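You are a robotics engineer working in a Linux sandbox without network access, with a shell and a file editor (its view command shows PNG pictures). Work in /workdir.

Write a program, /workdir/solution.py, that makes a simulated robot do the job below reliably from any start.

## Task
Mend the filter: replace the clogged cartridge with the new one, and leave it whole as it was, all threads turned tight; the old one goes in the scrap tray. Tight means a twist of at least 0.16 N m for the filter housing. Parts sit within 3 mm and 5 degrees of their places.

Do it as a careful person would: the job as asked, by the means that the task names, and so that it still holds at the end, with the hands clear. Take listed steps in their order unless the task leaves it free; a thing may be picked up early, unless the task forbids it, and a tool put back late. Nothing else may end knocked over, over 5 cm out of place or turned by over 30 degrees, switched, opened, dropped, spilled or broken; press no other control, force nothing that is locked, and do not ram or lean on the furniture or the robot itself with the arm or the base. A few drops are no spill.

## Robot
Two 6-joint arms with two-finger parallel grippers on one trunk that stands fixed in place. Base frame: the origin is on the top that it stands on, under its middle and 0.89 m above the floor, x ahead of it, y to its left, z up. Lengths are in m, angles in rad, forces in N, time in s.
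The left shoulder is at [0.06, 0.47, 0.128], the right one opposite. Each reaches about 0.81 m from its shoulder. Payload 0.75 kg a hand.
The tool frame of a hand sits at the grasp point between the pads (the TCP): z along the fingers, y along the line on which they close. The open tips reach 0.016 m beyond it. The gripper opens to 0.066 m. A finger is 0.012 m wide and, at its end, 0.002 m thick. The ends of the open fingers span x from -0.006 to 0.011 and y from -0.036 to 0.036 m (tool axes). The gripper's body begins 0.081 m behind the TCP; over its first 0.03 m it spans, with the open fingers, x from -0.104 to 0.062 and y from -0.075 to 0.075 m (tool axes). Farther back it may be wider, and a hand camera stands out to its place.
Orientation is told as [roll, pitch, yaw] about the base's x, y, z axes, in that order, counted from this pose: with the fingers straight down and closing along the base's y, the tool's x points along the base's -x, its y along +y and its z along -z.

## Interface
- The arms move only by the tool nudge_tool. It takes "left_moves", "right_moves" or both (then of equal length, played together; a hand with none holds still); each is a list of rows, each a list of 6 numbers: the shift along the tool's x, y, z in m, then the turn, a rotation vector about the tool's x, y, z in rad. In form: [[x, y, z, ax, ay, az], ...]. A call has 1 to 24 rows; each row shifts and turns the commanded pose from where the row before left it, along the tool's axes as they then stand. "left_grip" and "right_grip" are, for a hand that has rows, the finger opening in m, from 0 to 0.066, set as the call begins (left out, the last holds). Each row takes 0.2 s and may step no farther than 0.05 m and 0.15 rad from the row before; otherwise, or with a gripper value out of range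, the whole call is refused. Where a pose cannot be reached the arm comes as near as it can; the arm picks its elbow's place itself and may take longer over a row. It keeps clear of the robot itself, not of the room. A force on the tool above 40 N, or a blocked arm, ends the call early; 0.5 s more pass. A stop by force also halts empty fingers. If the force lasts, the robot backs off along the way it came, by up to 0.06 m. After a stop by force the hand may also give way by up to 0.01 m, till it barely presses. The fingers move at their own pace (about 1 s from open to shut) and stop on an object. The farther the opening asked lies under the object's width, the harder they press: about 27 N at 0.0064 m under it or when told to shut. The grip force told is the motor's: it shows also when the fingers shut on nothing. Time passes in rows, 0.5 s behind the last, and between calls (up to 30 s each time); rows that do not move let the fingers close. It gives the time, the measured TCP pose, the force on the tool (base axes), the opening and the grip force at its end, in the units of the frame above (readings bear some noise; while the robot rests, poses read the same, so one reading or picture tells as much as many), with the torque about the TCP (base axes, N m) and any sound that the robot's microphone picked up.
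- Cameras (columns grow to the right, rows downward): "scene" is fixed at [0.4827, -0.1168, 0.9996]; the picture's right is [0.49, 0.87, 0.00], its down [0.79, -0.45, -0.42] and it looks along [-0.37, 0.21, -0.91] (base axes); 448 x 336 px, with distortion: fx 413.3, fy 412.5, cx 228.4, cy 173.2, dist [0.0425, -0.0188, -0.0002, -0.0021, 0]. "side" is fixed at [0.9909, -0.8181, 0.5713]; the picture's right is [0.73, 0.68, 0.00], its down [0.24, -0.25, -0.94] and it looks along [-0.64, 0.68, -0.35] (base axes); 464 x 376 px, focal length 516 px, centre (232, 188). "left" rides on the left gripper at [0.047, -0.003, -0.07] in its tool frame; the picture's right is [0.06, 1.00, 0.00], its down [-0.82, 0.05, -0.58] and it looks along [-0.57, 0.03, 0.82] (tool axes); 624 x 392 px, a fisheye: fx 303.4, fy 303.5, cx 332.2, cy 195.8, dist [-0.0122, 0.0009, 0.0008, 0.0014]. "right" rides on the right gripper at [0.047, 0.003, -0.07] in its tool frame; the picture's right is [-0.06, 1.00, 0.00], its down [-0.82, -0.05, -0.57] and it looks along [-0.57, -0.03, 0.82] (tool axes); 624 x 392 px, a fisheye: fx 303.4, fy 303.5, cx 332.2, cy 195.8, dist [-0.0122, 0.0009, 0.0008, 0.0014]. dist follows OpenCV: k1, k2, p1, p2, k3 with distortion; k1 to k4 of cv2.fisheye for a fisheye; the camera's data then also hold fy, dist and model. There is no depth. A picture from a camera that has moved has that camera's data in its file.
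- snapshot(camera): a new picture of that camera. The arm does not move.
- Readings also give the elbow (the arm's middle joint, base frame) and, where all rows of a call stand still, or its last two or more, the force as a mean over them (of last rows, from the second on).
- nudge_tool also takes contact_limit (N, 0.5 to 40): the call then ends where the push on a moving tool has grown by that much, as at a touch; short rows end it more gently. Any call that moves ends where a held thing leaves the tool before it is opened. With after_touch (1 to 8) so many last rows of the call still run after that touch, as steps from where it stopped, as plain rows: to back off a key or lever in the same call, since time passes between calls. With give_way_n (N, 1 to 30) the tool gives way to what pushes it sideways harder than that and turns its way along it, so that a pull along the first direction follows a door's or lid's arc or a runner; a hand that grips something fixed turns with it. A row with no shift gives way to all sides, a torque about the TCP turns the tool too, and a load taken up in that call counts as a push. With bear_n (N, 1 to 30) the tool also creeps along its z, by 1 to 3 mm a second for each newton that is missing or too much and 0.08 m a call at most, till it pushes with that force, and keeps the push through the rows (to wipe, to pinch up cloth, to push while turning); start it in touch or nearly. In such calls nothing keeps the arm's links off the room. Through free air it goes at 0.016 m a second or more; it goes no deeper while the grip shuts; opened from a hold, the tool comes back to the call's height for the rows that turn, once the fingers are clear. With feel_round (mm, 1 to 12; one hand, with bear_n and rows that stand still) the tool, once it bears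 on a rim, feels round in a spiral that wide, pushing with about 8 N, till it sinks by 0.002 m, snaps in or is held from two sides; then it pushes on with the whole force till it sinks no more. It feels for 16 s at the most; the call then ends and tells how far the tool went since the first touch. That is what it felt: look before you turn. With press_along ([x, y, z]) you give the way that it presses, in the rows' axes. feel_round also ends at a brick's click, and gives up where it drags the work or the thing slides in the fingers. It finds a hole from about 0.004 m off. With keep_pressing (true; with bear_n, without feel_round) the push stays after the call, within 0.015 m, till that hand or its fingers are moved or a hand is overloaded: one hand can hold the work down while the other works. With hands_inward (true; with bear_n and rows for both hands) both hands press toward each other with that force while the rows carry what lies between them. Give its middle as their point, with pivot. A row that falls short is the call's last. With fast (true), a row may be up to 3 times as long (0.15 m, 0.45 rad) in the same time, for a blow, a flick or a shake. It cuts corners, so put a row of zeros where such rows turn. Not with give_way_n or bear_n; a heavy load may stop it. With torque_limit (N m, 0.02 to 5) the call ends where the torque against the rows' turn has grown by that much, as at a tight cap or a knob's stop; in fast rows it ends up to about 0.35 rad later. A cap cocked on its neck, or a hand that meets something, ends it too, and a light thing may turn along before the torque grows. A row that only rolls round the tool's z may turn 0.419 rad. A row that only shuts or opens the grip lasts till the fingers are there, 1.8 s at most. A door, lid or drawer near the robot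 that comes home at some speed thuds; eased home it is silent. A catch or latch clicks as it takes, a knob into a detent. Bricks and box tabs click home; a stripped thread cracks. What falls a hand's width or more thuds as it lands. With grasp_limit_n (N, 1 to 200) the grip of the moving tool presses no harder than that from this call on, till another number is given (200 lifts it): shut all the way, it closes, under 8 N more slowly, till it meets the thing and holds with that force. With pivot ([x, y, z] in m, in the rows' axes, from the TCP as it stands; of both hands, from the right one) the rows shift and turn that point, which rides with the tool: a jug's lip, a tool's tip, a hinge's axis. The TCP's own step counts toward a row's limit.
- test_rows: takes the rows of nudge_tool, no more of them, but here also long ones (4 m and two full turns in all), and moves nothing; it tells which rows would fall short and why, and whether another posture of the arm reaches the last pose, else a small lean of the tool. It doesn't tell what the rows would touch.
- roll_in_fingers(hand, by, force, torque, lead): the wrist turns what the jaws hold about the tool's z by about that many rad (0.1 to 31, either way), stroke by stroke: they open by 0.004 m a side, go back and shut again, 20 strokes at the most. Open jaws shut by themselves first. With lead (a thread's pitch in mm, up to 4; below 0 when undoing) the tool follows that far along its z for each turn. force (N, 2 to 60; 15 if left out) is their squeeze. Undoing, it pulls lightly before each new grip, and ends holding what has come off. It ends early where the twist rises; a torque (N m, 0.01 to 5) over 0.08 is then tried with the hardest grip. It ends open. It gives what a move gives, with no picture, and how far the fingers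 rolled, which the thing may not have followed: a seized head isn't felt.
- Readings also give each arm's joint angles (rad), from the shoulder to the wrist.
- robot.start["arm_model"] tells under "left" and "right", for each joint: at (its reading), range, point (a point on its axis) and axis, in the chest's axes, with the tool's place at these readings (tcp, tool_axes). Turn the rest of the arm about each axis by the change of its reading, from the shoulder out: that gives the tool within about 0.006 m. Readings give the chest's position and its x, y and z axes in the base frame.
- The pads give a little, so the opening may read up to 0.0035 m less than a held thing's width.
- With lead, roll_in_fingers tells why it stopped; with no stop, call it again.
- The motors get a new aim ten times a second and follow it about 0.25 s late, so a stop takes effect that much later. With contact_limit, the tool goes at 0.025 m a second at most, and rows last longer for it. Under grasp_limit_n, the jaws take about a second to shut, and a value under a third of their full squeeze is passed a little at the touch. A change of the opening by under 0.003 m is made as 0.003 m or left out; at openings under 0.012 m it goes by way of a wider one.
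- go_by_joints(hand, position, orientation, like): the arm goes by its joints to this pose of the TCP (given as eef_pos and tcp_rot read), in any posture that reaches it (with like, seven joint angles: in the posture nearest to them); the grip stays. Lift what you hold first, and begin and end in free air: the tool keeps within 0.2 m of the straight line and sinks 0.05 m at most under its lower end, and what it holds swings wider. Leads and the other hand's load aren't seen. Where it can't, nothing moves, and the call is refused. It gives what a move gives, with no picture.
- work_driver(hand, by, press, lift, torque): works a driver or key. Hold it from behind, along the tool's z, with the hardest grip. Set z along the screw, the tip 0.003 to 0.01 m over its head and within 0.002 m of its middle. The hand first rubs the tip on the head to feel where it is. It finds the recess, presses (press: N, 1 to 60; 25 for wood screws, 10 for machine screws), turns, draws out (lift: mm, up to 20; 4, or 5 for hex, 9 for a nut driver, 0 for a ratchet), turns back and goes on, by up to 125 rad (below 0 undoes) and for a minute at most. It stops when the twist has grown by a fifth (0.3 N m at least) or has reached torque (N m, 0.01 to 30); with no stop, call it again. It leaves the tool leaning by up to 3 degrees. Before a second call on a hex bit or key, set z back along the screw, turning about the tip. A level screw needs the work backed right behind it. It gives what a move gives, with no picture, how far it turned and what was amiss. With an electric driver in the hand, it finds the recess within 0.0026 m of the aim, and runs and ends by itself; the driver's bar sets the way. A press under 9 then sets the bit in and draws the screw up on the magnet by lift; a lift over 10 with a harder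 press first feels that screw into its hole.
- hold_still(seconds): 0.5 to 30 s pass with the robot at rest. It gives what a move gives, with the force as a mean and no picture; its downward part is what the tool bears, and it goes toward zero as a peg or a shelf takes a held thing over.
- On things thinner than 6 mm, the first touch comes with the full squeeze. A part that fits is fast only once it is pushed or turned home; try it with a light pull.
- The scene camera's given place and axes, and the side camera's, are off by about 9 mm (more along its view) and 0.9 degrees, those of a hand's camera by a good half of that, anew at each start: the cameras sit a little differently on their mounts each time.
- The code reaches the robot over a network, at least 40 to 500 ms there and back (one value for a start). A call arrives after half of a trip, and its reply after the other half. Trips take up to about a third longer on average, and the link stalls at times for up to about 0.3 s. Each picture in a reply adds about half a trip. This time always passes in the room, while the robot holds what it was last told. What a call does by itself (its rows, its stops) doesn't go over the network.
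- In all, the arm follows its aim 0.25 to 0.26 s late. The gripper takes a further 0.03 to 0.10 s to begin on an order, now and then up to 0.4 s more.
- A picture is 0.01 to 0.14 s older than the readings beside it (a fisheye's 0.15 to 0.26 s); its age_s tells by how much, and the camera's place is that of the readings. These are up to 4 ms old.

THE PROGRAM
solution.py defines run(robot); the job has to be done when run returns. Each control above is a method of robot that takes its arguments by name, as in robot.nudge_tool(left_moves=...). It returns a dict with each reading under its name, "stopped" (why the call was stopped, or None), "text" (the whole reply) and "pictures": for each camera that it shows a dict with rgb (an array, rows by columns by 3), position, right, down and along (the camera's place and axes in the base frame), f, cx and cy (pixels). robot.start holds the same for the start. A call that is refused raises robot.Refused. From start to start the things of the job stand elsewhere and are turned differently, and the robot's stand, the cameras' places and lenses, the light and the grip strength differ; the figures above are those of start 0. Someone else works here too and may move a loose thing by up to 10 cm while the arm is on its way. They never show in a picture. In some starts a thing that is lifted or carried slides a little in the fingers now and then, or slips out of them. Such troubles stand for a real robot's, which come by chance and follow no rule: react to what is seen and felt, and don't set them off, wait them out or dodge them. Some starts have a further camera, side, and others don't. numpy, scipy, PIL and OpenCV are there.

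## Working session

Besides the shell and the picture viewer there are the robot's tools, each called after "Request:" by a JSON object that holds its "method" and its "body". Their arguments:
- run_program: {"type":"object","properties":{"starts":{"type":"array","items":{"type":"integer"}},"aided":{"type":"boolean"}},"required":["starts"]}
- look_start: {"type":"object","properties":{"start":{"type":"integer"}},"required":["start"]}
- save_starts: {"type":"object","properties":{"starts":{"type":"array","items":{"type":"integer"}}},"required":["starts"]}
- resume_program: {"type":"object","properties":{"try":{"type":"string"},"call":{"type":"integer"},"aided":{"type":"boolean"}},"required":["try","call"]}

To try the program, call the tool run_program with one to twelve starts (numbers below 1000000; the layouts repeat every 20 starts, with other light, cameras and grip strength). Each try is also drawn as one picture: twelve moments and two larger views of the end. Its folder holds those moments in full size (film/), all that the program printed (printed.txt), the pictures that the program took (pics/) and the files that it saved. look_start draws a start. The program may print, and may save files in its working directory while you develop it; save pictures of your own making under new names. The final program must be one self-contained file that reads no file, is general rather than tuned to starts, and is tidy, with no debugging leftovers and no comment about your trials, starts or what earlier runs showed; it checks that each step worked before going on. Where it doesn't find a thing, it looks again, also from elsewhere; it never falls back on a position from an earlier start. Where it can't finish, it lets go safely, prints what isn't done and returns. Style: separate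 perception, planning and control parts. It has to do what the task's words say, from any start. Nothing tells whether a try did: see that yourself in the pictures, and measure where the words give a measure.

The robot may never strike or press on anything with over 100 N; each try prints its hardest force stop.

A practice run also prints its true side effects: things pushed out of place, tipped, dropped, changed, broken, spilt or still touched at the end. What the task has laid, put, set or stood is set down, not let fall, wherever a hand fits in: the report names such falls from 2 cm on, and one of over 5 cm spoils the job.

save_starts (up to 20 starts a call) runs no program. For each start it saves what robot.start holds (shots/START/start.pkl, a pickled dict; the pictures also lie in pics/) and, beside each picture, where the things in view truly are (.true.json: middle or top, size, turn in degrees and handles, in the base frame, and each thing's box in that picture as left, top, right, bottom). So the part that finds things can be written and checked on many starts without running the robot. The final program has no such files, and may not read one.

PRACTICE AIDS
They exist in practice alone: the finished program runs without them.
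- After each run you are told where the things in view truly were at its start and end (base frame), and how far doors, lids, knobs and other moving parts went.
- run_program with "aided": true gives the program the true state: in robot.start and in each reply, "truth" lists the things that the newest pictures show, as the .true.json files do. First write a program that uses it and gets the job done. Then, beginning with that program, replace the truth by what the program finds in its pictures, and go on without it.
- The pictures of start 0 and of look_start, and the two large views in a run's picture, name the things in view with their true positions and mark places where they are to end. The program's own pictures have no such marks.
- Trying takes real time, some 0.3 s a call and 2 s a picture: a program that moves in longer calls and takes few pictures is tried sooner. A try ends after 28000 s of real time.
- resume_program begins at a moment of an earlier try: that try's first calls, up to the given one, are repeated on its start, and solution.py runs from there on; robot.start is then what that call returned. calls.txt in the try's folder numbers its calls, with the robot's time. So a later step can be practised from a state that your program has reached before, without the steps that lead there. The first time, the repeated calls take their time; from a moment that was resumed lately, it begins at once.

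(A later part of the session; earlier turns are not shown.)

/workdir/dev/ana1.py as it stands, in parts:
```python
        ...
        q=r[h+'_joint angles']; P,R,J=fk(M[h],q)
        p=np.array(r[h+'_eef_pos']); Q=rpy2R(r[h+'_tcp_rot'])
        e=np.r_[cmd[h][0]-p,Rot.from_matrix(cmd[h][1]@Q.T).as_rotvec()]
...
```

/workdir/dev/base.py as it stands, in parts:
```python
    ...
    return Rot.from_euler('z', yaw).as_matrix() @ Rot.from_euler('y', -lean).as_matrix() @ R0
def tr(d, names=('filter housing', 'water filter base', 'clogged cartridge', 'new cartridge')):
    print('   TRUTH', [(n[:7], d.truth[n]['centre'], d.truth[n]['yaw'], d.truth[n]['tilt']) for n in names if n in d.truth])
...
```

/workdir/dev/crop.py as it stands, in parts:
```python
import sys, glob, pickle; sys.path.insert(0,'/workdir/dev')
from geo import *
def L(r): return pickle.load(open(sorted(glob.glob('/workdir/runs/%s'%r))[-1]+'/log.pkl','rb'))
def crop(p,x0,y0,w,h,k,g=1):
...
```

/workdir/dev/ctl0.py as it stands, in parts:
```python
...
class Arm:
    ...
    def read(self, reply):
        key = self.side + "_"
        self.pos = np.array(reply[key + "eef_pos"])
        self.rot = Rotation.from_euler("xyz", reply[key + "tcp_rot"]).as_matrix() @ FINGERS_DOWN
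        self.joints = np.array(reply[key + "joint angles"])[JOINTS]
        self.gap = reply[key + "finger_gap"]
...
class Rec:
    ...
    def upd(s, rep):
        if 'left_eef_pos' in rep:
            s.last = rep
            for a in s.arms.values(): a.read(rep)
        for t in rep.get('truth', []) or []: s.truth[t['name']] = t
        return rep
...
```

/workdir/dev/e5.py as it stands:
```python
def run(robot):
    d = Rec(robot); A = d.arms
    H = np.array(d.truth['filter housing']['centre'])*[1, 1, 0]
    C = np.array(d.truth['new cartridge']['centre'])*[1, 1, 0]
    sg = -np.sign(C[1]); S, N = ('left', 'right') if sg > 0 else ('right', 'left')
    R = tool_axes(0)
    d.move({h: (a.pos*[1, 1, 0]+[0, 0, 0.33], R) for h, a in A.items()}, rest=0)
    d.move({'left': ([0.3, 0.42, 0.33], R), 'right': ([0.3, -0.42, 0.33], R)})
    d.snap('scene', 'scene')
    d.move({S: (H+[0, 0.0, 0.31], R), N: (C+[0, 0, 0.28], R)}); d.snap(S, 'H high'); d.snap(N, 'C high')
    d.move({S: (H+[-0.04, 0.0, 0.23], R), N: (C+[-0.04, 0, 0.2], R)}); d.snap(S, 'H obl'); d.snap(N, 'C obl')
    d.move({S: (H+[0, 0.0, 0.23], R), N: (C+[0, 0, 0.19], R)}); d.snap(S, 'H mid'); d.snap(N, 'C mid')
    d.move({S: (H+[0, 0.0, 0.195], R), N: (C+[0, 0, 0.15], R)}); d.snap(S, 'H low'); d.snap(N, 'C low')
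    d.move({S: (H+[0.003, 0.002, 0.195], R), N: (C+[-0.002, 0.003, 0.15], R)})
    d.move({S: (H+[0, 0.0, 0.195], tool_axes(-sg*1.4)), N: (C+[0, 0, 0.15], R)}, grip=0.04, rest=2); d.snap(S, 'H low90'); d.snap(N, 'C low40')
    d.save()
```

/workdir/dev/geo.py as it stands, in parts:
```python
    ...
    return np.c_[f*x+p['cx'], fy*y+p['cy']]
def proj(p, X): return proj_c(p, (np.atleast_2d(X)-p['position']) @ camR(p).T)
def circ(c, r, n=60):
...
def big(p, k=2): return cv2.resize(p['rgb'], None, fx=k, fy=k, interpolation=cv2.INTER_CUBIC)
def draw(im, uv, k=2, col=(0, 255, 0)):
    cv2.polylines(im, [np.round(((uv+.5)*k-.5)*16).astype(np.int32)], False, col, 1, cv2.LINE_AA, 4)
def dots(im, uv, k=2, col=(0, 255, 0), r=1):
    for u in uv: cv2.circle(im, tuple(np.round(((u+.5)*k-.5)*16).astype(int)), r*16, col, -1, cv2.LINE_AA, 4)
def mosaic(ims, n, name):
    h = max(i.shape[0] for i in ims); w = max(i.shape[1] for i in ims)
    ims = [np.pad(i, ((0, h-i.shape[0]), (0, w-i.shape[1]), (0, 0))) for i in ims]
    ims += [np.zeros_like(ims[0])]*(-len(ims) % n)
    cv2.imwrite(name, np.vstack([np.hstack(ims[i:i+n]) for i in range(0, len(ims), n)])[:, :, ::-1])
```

View /workdir/v/a.png

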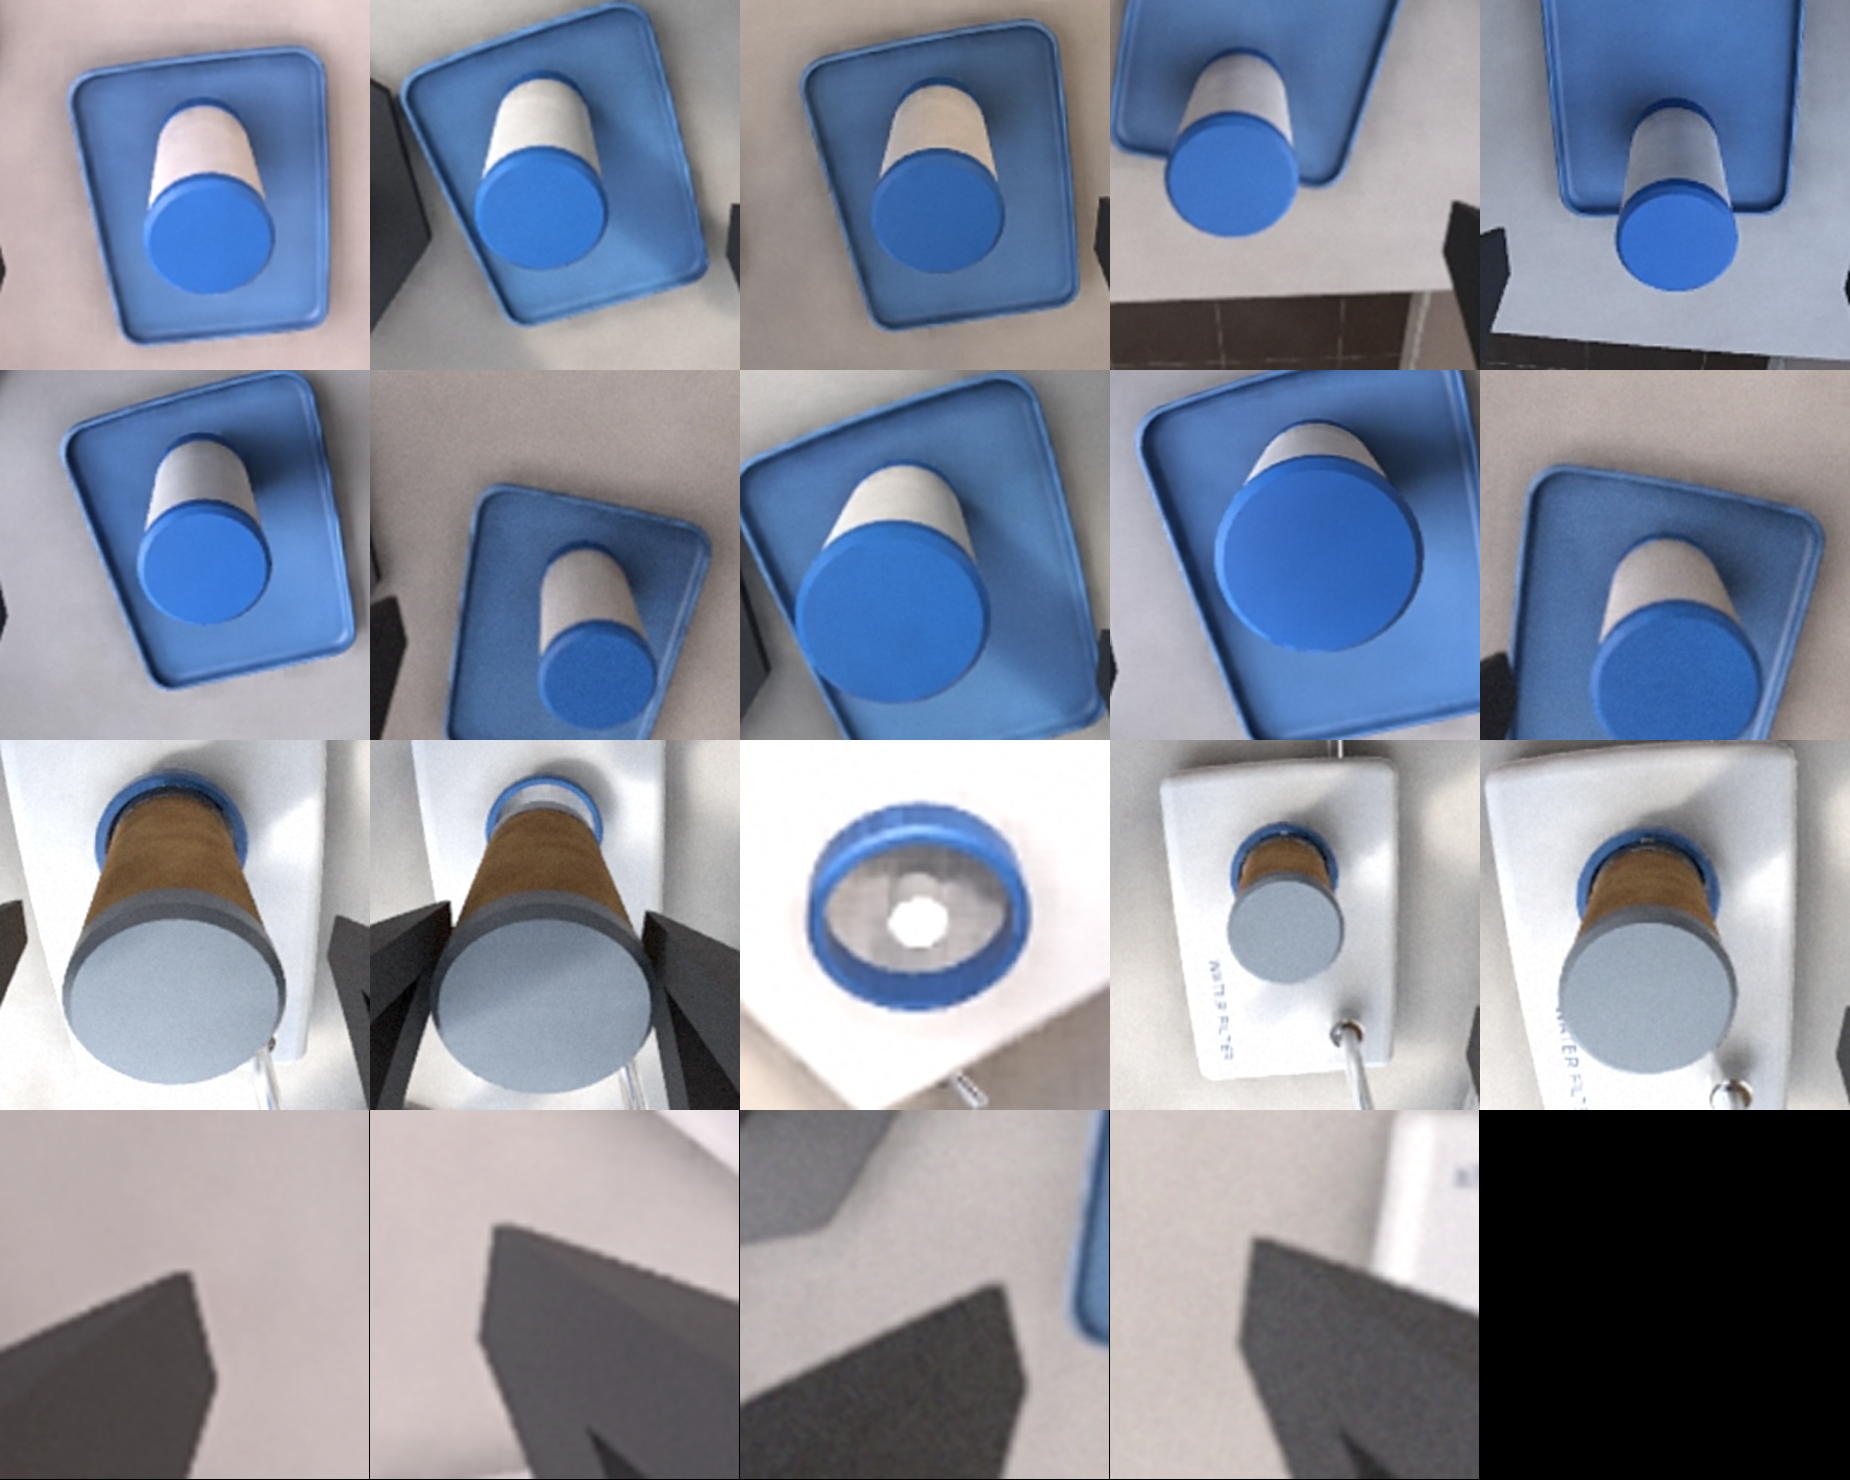

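```bash
mkdir -p /workdir/src && cd /workdir && cat > src/a_head.py <<'E'
"""Replace the clogged cartridge of a counter-top water filter.

The file has four parts: geometry helpers, perception (pictures to places),
control (places to robot calls) and planning (the steps of the job).
Lengths are in metres, angles in radians.
"""
from dataclasses import dataclass

import cv2
import numpy as np
from scipy.optimize import least_squares
from scipy.spatial.transform import Rotation

# ---------------------------------------------------------------- geometry

UP = np.array([0.0, 0.0, 1.0])
FINGERS_DOWN = np.diag([-1.0, 1.0, -1.0])


def unit(v):
    return np.asarray(v, float) / np.linalg.norm(v, axis=-1, keepdims=True)


def turn(vector):
    return Rotation.from_rotvec(vector).as_matrix()


def turn_vector(matrix):
    return Rotation.from_matrix(matrix).as_rotvec()


def at_height(point, z):
    return np.array([point[0], point[1], z])


def level_distance(a, b):
    return np.linalg.norm(np.asarray(a)[..., :2] - np.asarray(b)[..., :2], axis=-1)


def lean_of(axis):
    return np.arccos(np.clip(axis[2], -1, 1))


def tool_axes(yaw, lean=0.0):
    """Fingers down, turned by yaw; a positive lean points them toward the robot."""
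    return turn(yaw * UP) @ turn([0, lean, 0]) @ FINGERS_DOWN


def grid(centre, reach, step):
    """Level square of points round centre, as an array of rows by columns by 3."""
    ticks = np.arange(-round(reach / step), round(reach / step) + 1) * step
    x, y = np.meshgrid(ticks, ticks, indexing="ij")
    return np.stack([x, y, 0 * x], -1) + centre

E
cat > src/b_see.py <<'E'

# -------------------------------------------------------------- perception

CHANNELS = {"dark": (-0.33, -0.34, -0.33), "blue": (-1, 0, 1), "brown": (0.4, 0.6, -1)}


class View:
    """A picture together with the place and axes (rows: right, down, along) of its camera."""

    def __init__(self, picture, origin=None, axes=None):
        self.picture = picture
        self.rgb = np.asarray(picture["rgb"], np.float32)
        self.origin = np.array(picture["position"] if origin is None else origin, float)
        self.axes = np.array([picture[k] for k in ("right", "down", "along")] if axes is None else axes, float)
        self.clear = np.zeros(self.rgb.shape[:2], np.float32)
        self.clear[2:-2, 2:-2] = 1
        self.layers = {}

    def project(self, points):
        x, y, z = np.moveaxis((points - self.origin) @ self.axes.T, -1, 0)
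        lens, k = self.picture, self.picture.get("dist")
        if lens.get("model") == "fisheye":
            radius = np.maximum(np.hypot(x, y), 1e-9)
            angle = np.arctan2(radius, z)
            scale = angle * np.polyval([k[3], k[2], k[1], k[0], 1], np.minimum(angle, 1.4) ** 2) / radius
            x, y = x * scale, y * scale
        else:
            x, y = x / np.maximum(z, 1e-3), y / np.maximum(z, 1e-3)
            if k is not None:
                r2 = np.minimum(x * x + y * y, 1.5)
                scale = np.polyval([k[4], k[1], k[0], 1], r2)
                x, y = (x * scale + 2 * k[2] * x * y + k[3] * (r2 + 2 * x * x),
                        y * scale + k[2] * (r2 + 2 * y * y) + 2 * k[3] * x * y)
        return np.stack([lens["f"] * x + lens["cx"], lens.get("fy", lens["f"]) * y + lens["cy"]], -1)

    def layer(self, channel):
        if channel not in self.layers:
            self.layers[channel] = cv2.GaussianBlur(self.rgb @ np.float32(CHANNELS[channel]), (0, 0), 0.7)
        return self.layers[channel]

    @staticmethod
    def sample(image, pixels):
        flat = np.float32(pixels).reshape(-1, 2)
        padded = np.resize(flat, (len(flat) // 1024 + 1, 1024, 2))
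        values = cv2.remap(image, padded, None, cv2.INTER_LINEAR)
        return values.reshape(-1, *image.shape[2:])[:len(flat)].reshape(pixels.shape[:-1] + image.shape[2:])

    def shows(self, pixels):
        return self.sample(self.clear, pixels) > 0.99

    def edges(self, channel, pixels, normals, reach):
        """Offsets along the normals to where the channel falls most steeply, and how steeply."""
        ticks = np.arange(-reach - 1, reach + 1.1, 0.5)
        profile = self.sample(self.layer(channel), pixels[:, None] + ticks[:, None] * normals[:, None])
        fall = profile[:, :-2] - profile[:, 2:]
        peaks = (fall[:, 1:-1] >= fall[:, :-2]) & (fall[:, 1:-1] > fall[:, 2:])
        ticks, rows = ticks[2:-2], np.arange(len(pixels))
        best = np.argmax(peaks * fall[:, 1:-1] * np.exp(-0.7 * (ticks / reach) ** 2), axis=1)
        before, peak, after = (fall[rows, best + i] for i in range(3))
        shift = 0.25 * (after - before) / np.maximum(2 * peak - before - after, 1e-3)
        return ticks[best] + np.clip(shift, -0.25, 0.25), peak * peaks[rows, best]


@dataclass(frozen=True)
class Contour:
    """An edge of a round part, at a depth under its top. The channel is higher inside than outside
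    (sign 1) or lower (-1). Kinds: the "near" or "far" arc of a circle, or the two "sides" down to end."""
    kind: str
    radius: float
    depth: float
    channel: str
    sign: int = 1
    end: float = 0.0
    flutes: float = 0.0


@dataclass(frozen=True)
class Shape:
    """A round part: its outer size and its contours, of which the first two outline its top."""
    name: str
    radius: float
    length: float
    contours: tuple


@dataclass
class Pose:
    """Where a round part is: the middle of its top, its axis, and the turn of its flutes."""
    top: np.ndarray
    axis: np.ndarray
    spin: float = 0.0
    support: float = 0.0

    def below(self, depth):
        return self.top - depth * self.axis


FLUTES = 12
KNOB = Shape("housing", 0.031, 0.136, (
    Contour("far", 0.0195, 0.001, "dark", flutes=0.0007),
    Contour("near", 0.0195, 0.020, "dark", flutes=0.0007)))
NEW = Shape("new cartridge", 0.021, 0.105, (
    Contour("far", 0.021, 0.001, "blue"),
    Contour("near", 0.021, 0.007, "blue"),
    Contour("near", 0.0205, 0.091, "blue", -1),
    Contour("sides", 0.0205, 0.02, "blue", -1, end=0.088)))
NECK = Shape("neck", 0.0275, 0.012, (
    Contour("far", 0.0275, 0.0, "blue"),
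    Contour("near", 0.0275, 0.012, "blue"),
    Contour("near", 0.0225, 0.0, "blue", -1),
    Contour("far", 0.0225, 0.012, "blue", -1)))
OLD = Shape("clogged cartridge", 0.021, 0.105, (
    Contour("far", 0.021, 0.001, "dark"),
    Contour("near", 0.021, 0.007, "brown", -1),
    Contour("near", 0.0205, 0.091, "brown"),
    Contour("sides", 0.0205, 0.02, "brown", end=0.088)))


def trace(contour, pose, eye, count):
    """Points on a contour as seen from eye, with their outward directions. pose.top may hold many places."""
    sight = eye - pose.top
    toward = sight - (sight @ pose.axis)[..., None] * pose.axis + 1e-9
    grazing = np.arccos(np.minimum(contour.radius / np.linalg.norm(toward, axis=-1), 1))[..., None]
    share = (np.arange(count) + 0.5) / count
    depth = np.full(count, contour.depth)
    if contour.kind == "near":
        angle = grazing * (2 * share - 1) * 0.92
    elif contour.kind == "far":
        angle = np.pi + (np.pi - grazing) * (2 * share - 1) * 0.97
    else:
        angle = grazing * np.sign(share - 0.5)
        depth = contour.depth + (contour.end - contour.depth) * (2 * share % 1)
    toward = unit(toward)[..., None, :]
    outward = np.cos(angle)[..., None] * toward + np.sin(angle)[..., None] * np.cross(pose.axis, toward)
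    radius = contour.radius
    if contour.flutes and pose.spin:
        bearing = np.arctan2(outward[..., 1], outward[..., 0])
        radius = radius + contour.flutes * np.cos(FLUTES * (bearing - pose.spin))[..., None]
    return pose.top[..., None, :] - depth[:, None] * pose.axis + radius * outward, outward


def hidden_by(shape, pose, eye, points, margin=0.0015):
    """Which of the points lie behind that part."""
    line = points[..., None, :] + np.linspace(0, 1, 60)[:, None] * (eye - points)[..., None, :] - pose.top
    height = line @ pose.axis
    distance = np.linalg.norm(line - height[..., None] * pose.axis, axis=-1)
    return ((height < 0) & (height > -shape.length) & (distance < shape.radius + margin)).any(-1)


def contrast(view, contours, pose, slack):
    """How well the picture differs from just inside to just outside the contours, from -1 to 1."""
    total, seen = 0.0, 0.0
    for contour in contours:
        points, outward = trace(contour, pose, view.origin, 14)
        inner, outer = view.project(points - slack * outward), view.project(points + slack * outward)
        layer, shown = view.layer(contour.channel), view.shows(inner) & view.shows(outer)
        step = contour.sign * (view.sample(layer, inner) - view.sample(layer, outer))
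        total += (np.clip(step / 40, -1, 1) * shown).sum(-1)
        seen += shown.sum(-1)
    return total / np.maximum(seen, 0.7 * 14 * len(contours))


def fit_contours(view, shape, pose, lean_doubt, blocker=None, reaches=(6, 4, 3, 2, 2, 2)):
    """Move a pose till the shape's contours lie on edges of the picture."""
    sideways = np.linalg.svd(pose.axis[None])[2][1:]
    fluted = shape.contours[0].flutes > 0
    doubt = np.array([0.02, 0.02, 0.02, lean_doubt, lean_doubt, 0.3])

    def posed(change, spin):
        return Pose(pose.top + change[:3], unit(pose.axis + change[3:5] @ sideways), spin and spin + change[5])

    def traced(candidate):
        return np.array([trace(c, candidate, view.origin, 48) for c in shape.contours]).transpose(1, 0, 2, 3)

    change, spin = np.zeros(6), 0.0
    for lap, reach in enumerate(reaches):
        points, outward = traced(posed(change, spin))
        pixels = view.project(points)
        along = np.array([np.broadcast_to(pose.axis, o.shape) if c.kind == "sides" else np.cross(pose.axis, o)
                          for c, o in zip(shape.contours, outward)])
        normals = unit((view.project(points + 1e-4 * along) - pixels)[..., ::-1] * [1, -1])
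        normals *= np.sign(((view.project(points + 1e-4 * outward) - pixels) * normals).sum(-1))[..., None]
        normals *= np.array([c.sign for c in shape.contours])[:, None, None]
        offsets, strength = np.array([view.edges(c.channel, p, n, reach)
                                      for c, p, n in zip(shape.contours, pixels, normals)]).transpose(1, 0, 2)
        shown = view.shows(pixels)
        if blocker:
            shown &= ~hidden_by(*blocker, view.origin, points)
        spacing = np.minimum(np.linalg.norm(pixels[:, 1] - pixels[:, 0], axis=-1) / 2, 1)[:, None] * shown
        trust = np.clip((strength - 2) / 8, 0, 1) * spacing
        slopes = np.stack([((view.project(traced(posed(change + 1e-5 * e, spin))[0]) - pixels) * normals).sum(-1) / 1e-5
                           for e in np.eye(6)], -1).reshape(-1, 6)
        step, misses = np.zeros(6), offsets.ravel()
        for _ in range(5):
            weights = trust.ravel() / (1 + (misses / (0.3 * reach)) ** 2) ** 2
            step = np.linalg.solve((slopes.T * weights) @ slopes + np.diag(doubt ** -2),
                                   (slopes.T * weights) @ offsets.ravel() - change / doubt ** 2)
            misses = offsets.ravel() - slopes @ step
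        change += step
        if fluted and lap == 1:
            bearing = np.arctan2(outward[..., 1], outward[..., 0]).ravel()
            spin = np.angle(np.sum(trust.ravel() * misses * np.exp(1j * FLUTES * bearing))) / FLUTES + 2 * np.pi
    found = posed(change, spin)
    agrees = (np.abs(misses) < 0.8) & (strength.ravel() > 3)
    found.support = (spacing.ravel() * agrees).sum() / max(spacing.sum(), 20)
    view.debug = pixels.reshape(-1, 2) + (offsets[..., None] * normals).reshape(-1, 2), agrees, shown.ravel(), misses, trust.ravel()
    return found


def best_places(scores, places, count, apart):
    """The places with the highest scores, no two of them closer than apart."""
    scores, places, chosen = scores.ravel().copy(), places.reshape(-1, 3), []
    for _ in range(count):
        best = np.argmax(scores)
        chosen.append((scores[best], places[best]))
        scores[level_distance(places, places[best]) < apart] = -np.inf
    return chosen


def search(view, shape, guess, reach, lean_doubt, blocker=None):
    """Poses of the shape that fit the picture, with their tops within reach of the guess, best first."""
    places = grid(guess.top, reach, 0.002 if reach < 0.05 else 0.003)
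    scores = contrast(view, shape.contours[:2], Pose(places, guess.axis), 0.003)
    poses = []
    for score, top in best_places(scores, places, 3, 0.012):
        if score < 0.25:
            break
        sight = top - view.origin
        nearer = top + sight * np.linspace(-0.15, 0.15, 13)[:, None]
        top = nearer[np.argmax(contrast(view, shape.contours[:2], Pose(nearer, guess.axis), 0.0015))]
        pose = Pose(top, guess.axis)
        if lean_doubt > 0.02:
            leans = unit(grid(guess.axis, 1.5 * lean_doubt, 0.025).reshape(-1, 3))
            pose.axis = max(leans, key=lambda axis: contrast(view, shape.contours[2:], Pose(top, axis), 0.002))
        poses.append(fit_contours(view, shape, pose, lean_doubt, blocker))
    return sorted(poses, key=lambda pose: -pose.support)

E
cat > dev/lib.py <<'E'
import sys, glob, pickle, time; sys.path.insert(0,'/workdir/dev')
import numpy as np
np.set_printoptions(precision=4, suppress=True, linewidth=200)
for _f in sorted(glob.glob('/workdir/src/[a-z]_*.py')): exec(compile(open(_f).read(),_f,'exec'))
from geo import mosaic, dots, draw, big
def L(r): return pickle.load(open(sorted(glob.glob('/workdir/runs/%s'%r))[-1]+'/log.pkl','rb'))
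def toolpose(e):
    s=e['cam']; return np.array(e['read'][s+'_eef_pos']), Rotation.from_euler('xyz',e['read'][s+'_tcp_rot']).as_matrix()@FINGERS_DOWN
def overlay(view,shape,pose,k=2,size=110,dbg=None,label=''):
    im=big(view.picture,k)
    for c in shape.contours:
        p=view.project(trace(c,pose,view.origin,48)[0])
        if c.kind=='sides': draw(im,p[:24],k,(0,255,0)); draw(im,p[24:],k,(0,255,0))
        else: draw(im,p,k,(0,255,0))
    if dbg is not None: dots(im,dbg[0][~dbg[1]&dbg[2]],k,(255,0,0),1)
    c=view.project(pose.below(min(shape.length,0.06)/2)); x=int(np.clip(c[0]-size,0,view.rgb.shape[1]-2*size)*k); y=int(np.clip(c[1]-size,0,view.rgb.shape[0]-2*size)*k)
    im=im[y:y+int(2*size*k),x:x+int(2*size*k)].copy(); cv2.putText(im,'%s %.2f'%(label,pose.support),(3,14),0,.5,(255,255,0),1)
    return im
E
cat > /tmp/t1.py <<'E'
import sys; sys.path.insert(0,'/workdir/dev')
from lib import *
ims=[]
for s in (0,2,4,5,7,10,16,18,19):
    l=L('013_start%d'%s)
    for i in (1,3,7,9,2,4,8):
        e=l[i]; v=View(e['pic']); t0=time.time()
        sh,n,dz,ld=(KNOB,'filter housing',.068,.001) if e['tag'][0]=='H' else (NEW,'new cartridge',.0525,.08)
        top=np.array(e['truth'][n]['centre'])+[0,0,dz]
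        ps=search(v,sh,Pose(top,UP),0.04,ld)
        if not ps: print(s,e['tag'],'none'); ims.append(np.zeros((10,10,3),np.uint8)); continue
        p=fit_contours(v,sh,ps[0],ld,reaches=(3,3,2,2))
        print(s,e['tag'],np.round((p.top-top)*1000,1),np.round(np.degrees(p.axis[:2]),1),'%.2f'%p.support,[round(q.support,2) for q in ps],'%.2fs'%(time.time()-t0))
        ims.append(overlay(v,sh,p,1.6,80,v.debug,'%d %s'%(s,e['tag'])))
mosaic(ims[:49],7,'/workdir/v/a.png')
E
python3 /tmp/t1.py
```

```text
0 H high [-9.7  2.2 14. ] [-0. -0.] 0.38 [np.float64(0.36), np.float64(0.36), np.float64(0.29)] 0.07s
0 H obl [-44.   -9.6   8. ] [-0. -0.] 0.21 [np.float64(0.31), np.float64(0.27), np.float64(0.25)] 0.05s
0 H low [-5.1  1.6 -4.9] [-0. -0.] 0.70 [np.float64(0.69), np.float64(0.23), np.float64(0.18)] 0.05s
0 H low90 [-4.2  2.7 -5.4] [ 0. -0.] 0.75 [np.float64(0.74), np.float64(0.32), np.float64(0.27)] 0.05s
0 C high [  7.2   2.1 -13.2] [-0.1  0.9] 0.87 [np.float64(0.84), np.float64(0.2), np.float64(0.17)] 0.21s
0 C obl [ 5.2  1.  -6.6] [-0.5  0.5] 0.91 [np.float64(0.89), np.float64(0.24), np.float64(0.09)] 0.21s
0 C low [ 11.    2.5 -15.2] [3.  0.7] 0.50 [np.float64(0.52), np.float64(0.23), np.float64(0.21)] 0.21s
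2 H high [ 3.8 17.4 -4.5] [0. 0.] 0.62 [np.float64(0.64), np.float64(0.35), np.float64(0.24)] 0.06s
2 H obl [ 7.3  9.6 -4. ] [-0. -0.] 0.87 [np.float64(0.84), np.float64(0.26), np.float64(0.24)] 0.05s
2 H low [ 5.9 11.  -8.3] [ 0. -0.] 0.86 [np.float64(0.86), np.float64(0.2), np.float64(0.13)] 0.05s
2 H low90 [ 6.9 13.3 -6.8] [-0. -0.] 0.75 [np.float64(0.74), np.float64(0.26), np.float64(0.19)] 0.05s
2 C high [-0.4 -0.3 -6.6] [ 0.4 -0.2] 0.85 [np.float64(0.86), np.float64(0.18), np.float64(0.08)] 0.21s
2 C obl [ 1.1 -0.  -3.3] [0.2 0.3] 0.74 [np.float64(0.73), np.float64(0.2), np.float64(0.12)] 0.22s
2 C low [ 0.   0.4 -0.9] [0.3 0.2] 0.74 [np.float64(0.73), np.float64(0.1), np.float64(0.08)] 0.22s
4 H high [16.1 -6.9  7.8] [ 0. -0.] 0.47 [np.float64(0.48), np.float64(0.32), np.float64(0.24)] 0.05s
4 H obl [11.  -8.3  1.6] [-0.  0.] 0.82 [np.float64(0.83), np.float64(0.34), np.float64(0.29)] 0.05s
4 H low [ 8.6 -3.9 -4.5] [ 0. -0.] 0.79 [np.float64(0.78), np.float64(0.29), np.float64(0.28)] 0.05s
4 H low90 [12.8 -4.3 -4.6] [-0. -0.] 0.51 [np.float64(0.51), np.float64(0.39), np.float64(0.2)] 0.05s
4 C high [  1.7 -12.2  -7.3] [1.  0.3] 0.83 [np.float64(0.84), np.float64(0.16), np.float64(0.16)] 0.20s
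4 C obl [ 2.4 -7.5 -2.4] [0.8 1.1] 0.78 [np.float64(0.78), np.float64(0.4), np.float64(0.09)] 0.20s
4 C low [ 1.2 -7.7 -0.4] [0.8 0.8] 0.71 [np.float64(0.7), np.float64(0.15), np.float64(0.11)] 0.21s
5 H high [-3.3  0.4 11. ] [0. 0.] 0.50 [np.float64(0.46), np.float64(0.25), np.float64(0.19)] 0.05s
5 H obl [-1.   1.2 -0.9] [ 0. -0.] 0.92 [np.float64(0.93), np.float64(0.22), np.float64(0.21)] 0.05s
5 H low [-1.3 -1.2 -0.5] [-0. -0.] 0.90 [np.float64(0.9), np.float64(0.32), np.float64(0.16)] 0.05s
5 H low90 [-6.6 15.5  8.3] [0. 0.] 0.33 [np.float64(0.35), np.float64(0.3), np.float64(0.23)] 0.05s
5 C high [-5.9 -0.7 -6.7] [ 0.6 -1.1] 0.88 [np.float64(0.88), np.float64(0.17), np.float64(0.1)] 0.22s
5 C obl [-6.  -0.7 -3.2] [ 0.5 -0.8] 0.78 [np.float64(0.76), np.float64(0.22), np.float64(0.07)] 0.21s
5 C low [-5.6 -1.7  0.1] [ 0.4 -0.7] 0.76 [np.float64(0.77), np.float64(0.12), np.float64(0.12)] 0.21s
7 H high [  8.1   5.3 -16.2] [-0.  0.] 0.99 [np.float64(0.98), np.float64(0.33), np.float64(0.26)] 0.05s
7 H obl [  5.4   6.2 -10.1] [-0.  0.] 0.63 [np.float64(0.64), np.float64(0.34), np.float64(0.26)] 0.05s
7 H low [  4.    4.9 -11.7] [0. 0.] 0.98 [np.float64(0.96), np.float64(0.25), np.float64(0.15)] 0.05s
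7 H low90 [  1.1   2.1 -10.4] [-0.  0.] 0.78 [np.float64(0.79), np.float64(0.3), np.float64(0.25)] 0.05s
7 C high [-17.9 -28.   -3.4] [2.7 5. ] 0.81 [np.float64(0.79), np.float64(0.24), np.float64(0.21)] 0.20s
7 C obl [-16.8 -18.9  -2. ] [2.8 4.2] 0.82 [np.float64(0.82), np.float64(0.26), np.float64(0.1)] 0.21s
7 C low [-12.7 -18.2   0.6] [2.2 4.7] 0.84 [np.float64(0.86), np.float64(0.27)] 0.15s
10 H high [  1.5   6.6 -10. ] [ 0. -0.] 0.97 [np.float64(0.97), np.float64(0.32), np.float64(0.29)] 0.05s
10 H obl [ 1.4  7.  -8.3] [-0.  0.] 0.61 [np.float64(0.61), np.float64(0.37), np.float64(0.14)] 0.05s
10 H low [ 1.7  5.9 -6.6] [0. 0.] 0.86 [np.float64(0.86), np.float64(0.31), np.float64(0.17)] 0.05s
10 H low90 [-6.2  4.2 -6.8] [0. 0.] 0.91 [np.float64(0.92), np.float64(0.21), np.float64(0.18)] 0.05s
10 C high [ 0.3  7.3 -7.8] [2.7 0.4] 0.80 [np.float64(0.81), np.float64(0.16), np.float64(0.15)] 0.22s
10 C obl [ 3.   5.8 -7. ] [2.5 0.1] 0.94 [np.float64(0.94), np.float64(0.07), np.float64(0.07)] 0.21s
10 C low [ 4.8  5.7 -4.7] [2.4 0.3] 0.91 [np.float64(0.9), np.float64(0.3), np.float64(0.08)] 0.22s
16 H high [-16.9 -12.8   6.9] [0. 0.] 0.93 [np.float64(0.93), np.float64(0.31), np.float64(0.25)] 0.05s
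16 H obl [-13.4 -10.    3.1] [0. 0.] 0.61 [np.float64(0.6), np.float64(0.23), np.float64(0.18)] 0.05s
16 H low [-11.4 -11.8   7. ] [0. 0.] 0.72 [np.float64(0.73), np.float64(0.29), np.float64(0.23)] 0.05s
16 H low90 [  1.6 -18.    7.2] [ 0. -0.] 0.69 [np.float64(0.68), np.float64(0.21), np.float64(0.18)] 0.05s
16 C high [ -3.1  -5.9 -10.9] [0.5 1.4] 0.83 [np.float64(0.79), np.float64(0.32), np.float64(0.22)] 0.21s
16 C obl [-4.  -6.7 -5.1] [0.  0.8] 0.84 [np.float64(0.83), np.float64(0.28), np.float64(0.23)] 0.21s
16 C low [-3.6 -4.9 -4.2] [0.2 0.9] 0.81 [np.float64(0.82), np.float64(0.28), np.float64(0.19)] 0.22s
18 H high [4.2 8.6 6.3] [0. 0.] 0.52 [np.float64(0.53), np.float64(0.28), np.float64(0.17)] 0.06s
18 H obl [6.1 9.4 0.3] [-0. -0.] 0.88 [np.float64(0.87), np.float64(0.34), np.float64(0.17)] 0.05s
18 H low [5.4 6.4 0.5] [-0. -0.] 0.85 [np.float64(0.84), np.float64(0.25), np.float64(0.25)] 0.05s
18 H low90 [ 6.6 13.2  2.2] [0. 0.] 0.18 [np.float64(0.21), np.float64(0.18), np.float64(0.17)] 0.05s
18 C high [-17.4   6.9  -6.1] [ 2.3 -2.2] 0.71 [np.float64(0.74), np.float64(0.24), np.float64(0.17)] 0.21s
18 C obl [-16.4   3.7   1.3] [ 1.9 -1. ] 0.76 [np.float64(0.69), np.float64(0.18), np.float64(0.12)] 0.21s
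18 C low [-13.2   4.5   0.9] [ 1.9 -1.6] 0.61 [np.float64(0.62), np.float64(0.11), np.float64(0.05)] 0.21s
19 H high [-2.4 -3.1 11.7] [0. 0.] 0.45 [np.float64(0.47), np.float64(0.34), np.float64(0.28)] 0.05s
19 H obl [-1.3 -2.8  1.7] [ 0. -0.] 0.88 [np.float64(0.86), np.float64(0.28), np.float64(0.28)] 0.05s
19 H low [ 0.4 -2.4  1.8] [-0.  0.] 0.86 [np.float64(0.87), np.float64(0.26), np.float64(0.19)] 0.05s
19 H low90 [-2.7  4.2 12. ] [0. 0.] 0.26 [np.float64(0.28), np.float64(0.27), np.float64(0.23)] 0.05s
19 C high [ 37.8  -6.5 -11.5] [-4.3  2.2] 0.84 [np.float64(0.84), np.float64(0.14), np.float64(0.12)] 0.21s
19 C obl [32.1  3.3 -4.6] [-5.   1.4] 0.71 [np.float64(0.7), np.float64(0.54), np.float64(0.09)] 0.22s
19 C low [24.  -0.9 -7.2] [-4.8  2.4] 0.66 [np.float64(0.66), np.float64(0.1), np.float64(0.1)] 0.24s
```

View /workdir/v/a.png

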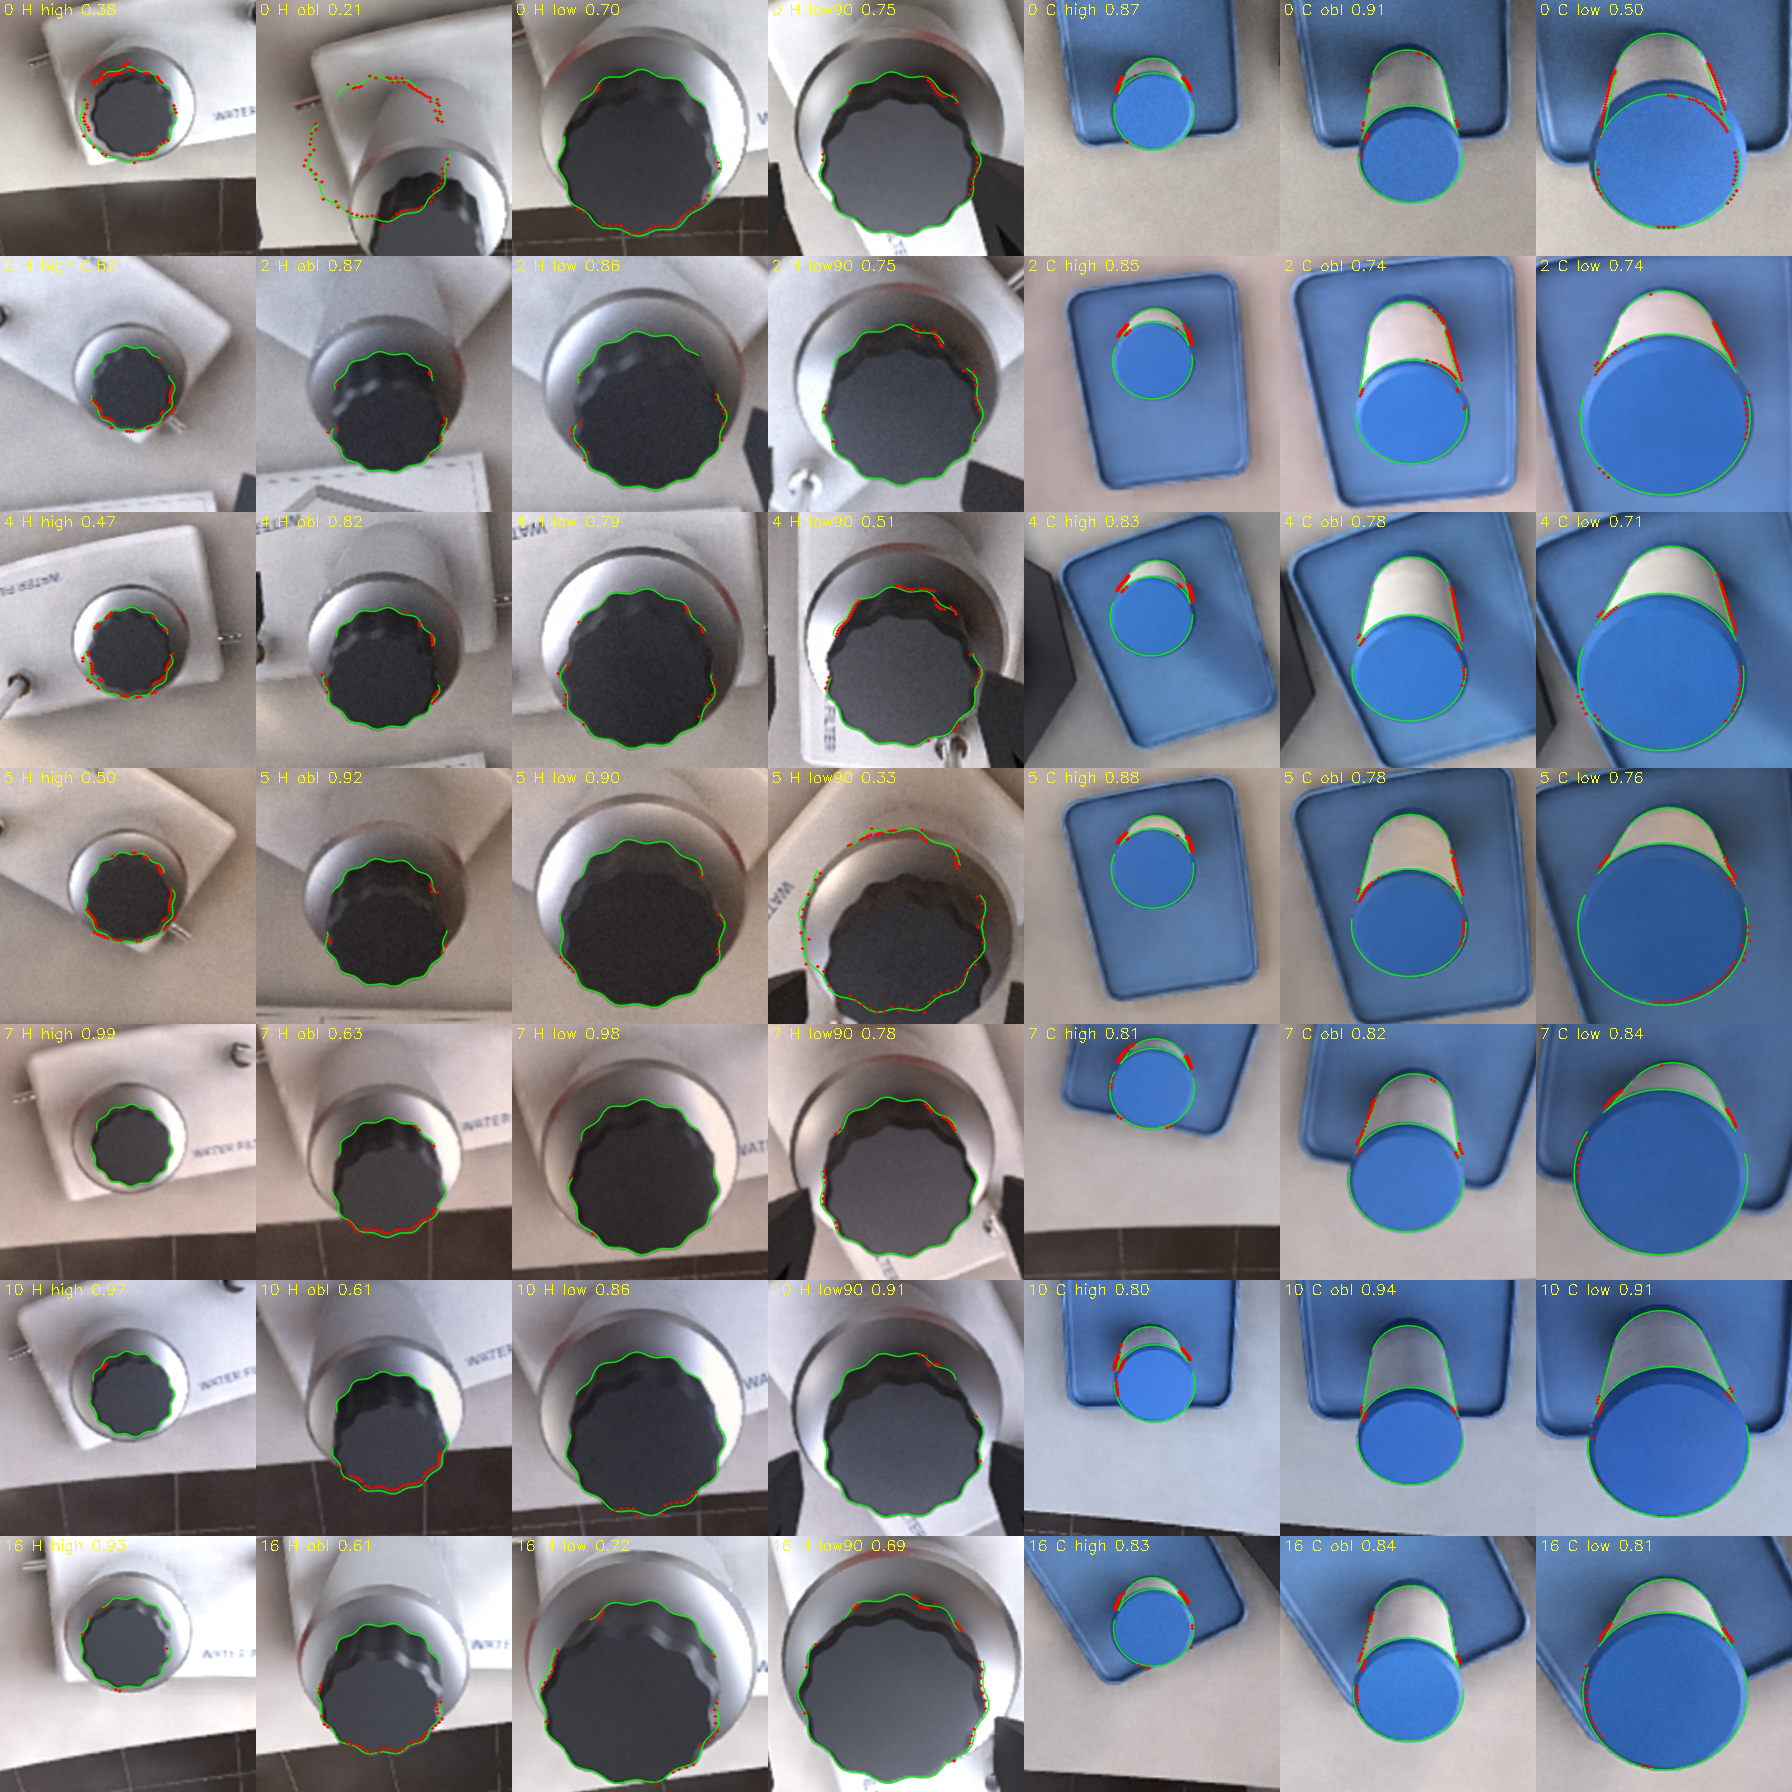

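```bash
cd /workdir && cat >> dev/lib.py <<'E'
def rays(view,uv):
    p=view.picture; k=p['dist']; x=(uv[...,0]-p['cx'])/p['f']; y=(uv[...,1]-p['cy'])/p['fy']; td=np.hypot(x,y); t=td.copy()
    for _ in range(6): t=td/np.polyval([k[3],k[2],k[1],k[0],1],t*t)
    s=np.sin(t)/np.maximum(td,1e-9)
    return np.stack([x*s,y*s,np.cos(t)],-1)@view.axes
E
cat > /tmp/t2.py <<'E'
import sys; sys.path.insert(0,'/workdir/dev')
from lib import *
# unwrap knob pictures on the plane of the top to see the flute profile
ims=[]
for s,i in ((7,7),(10,9),(5,7),(2,1),(4,1),(7,1),(2,7),(16,7)):
    l=L('013_start%d'%s); e=l[i]; v=View(e['pic'])
    top=np.array(e['truth']['filter housing']['centre'])+[0,0,.068]
    p=search(v,KNOB,Pose(top,UP),0.03,.001)[0]
    g=grid(p.top-[0,0,0.001],0.034,0.00015)
    im=np.uint8(255*(v.sample(v.rgb,v.project(g))/255)**.7).copy()
    for r in (0.0188,0.0202): cv2.circle(im,(227,227),int(r/0.00015),(0,255,0),1)
    ims.append(im)
mosaic(ims,4,'/workdir/v/a.png')
E
python3 /tmp/t2.py
```

```text
(no output)
```

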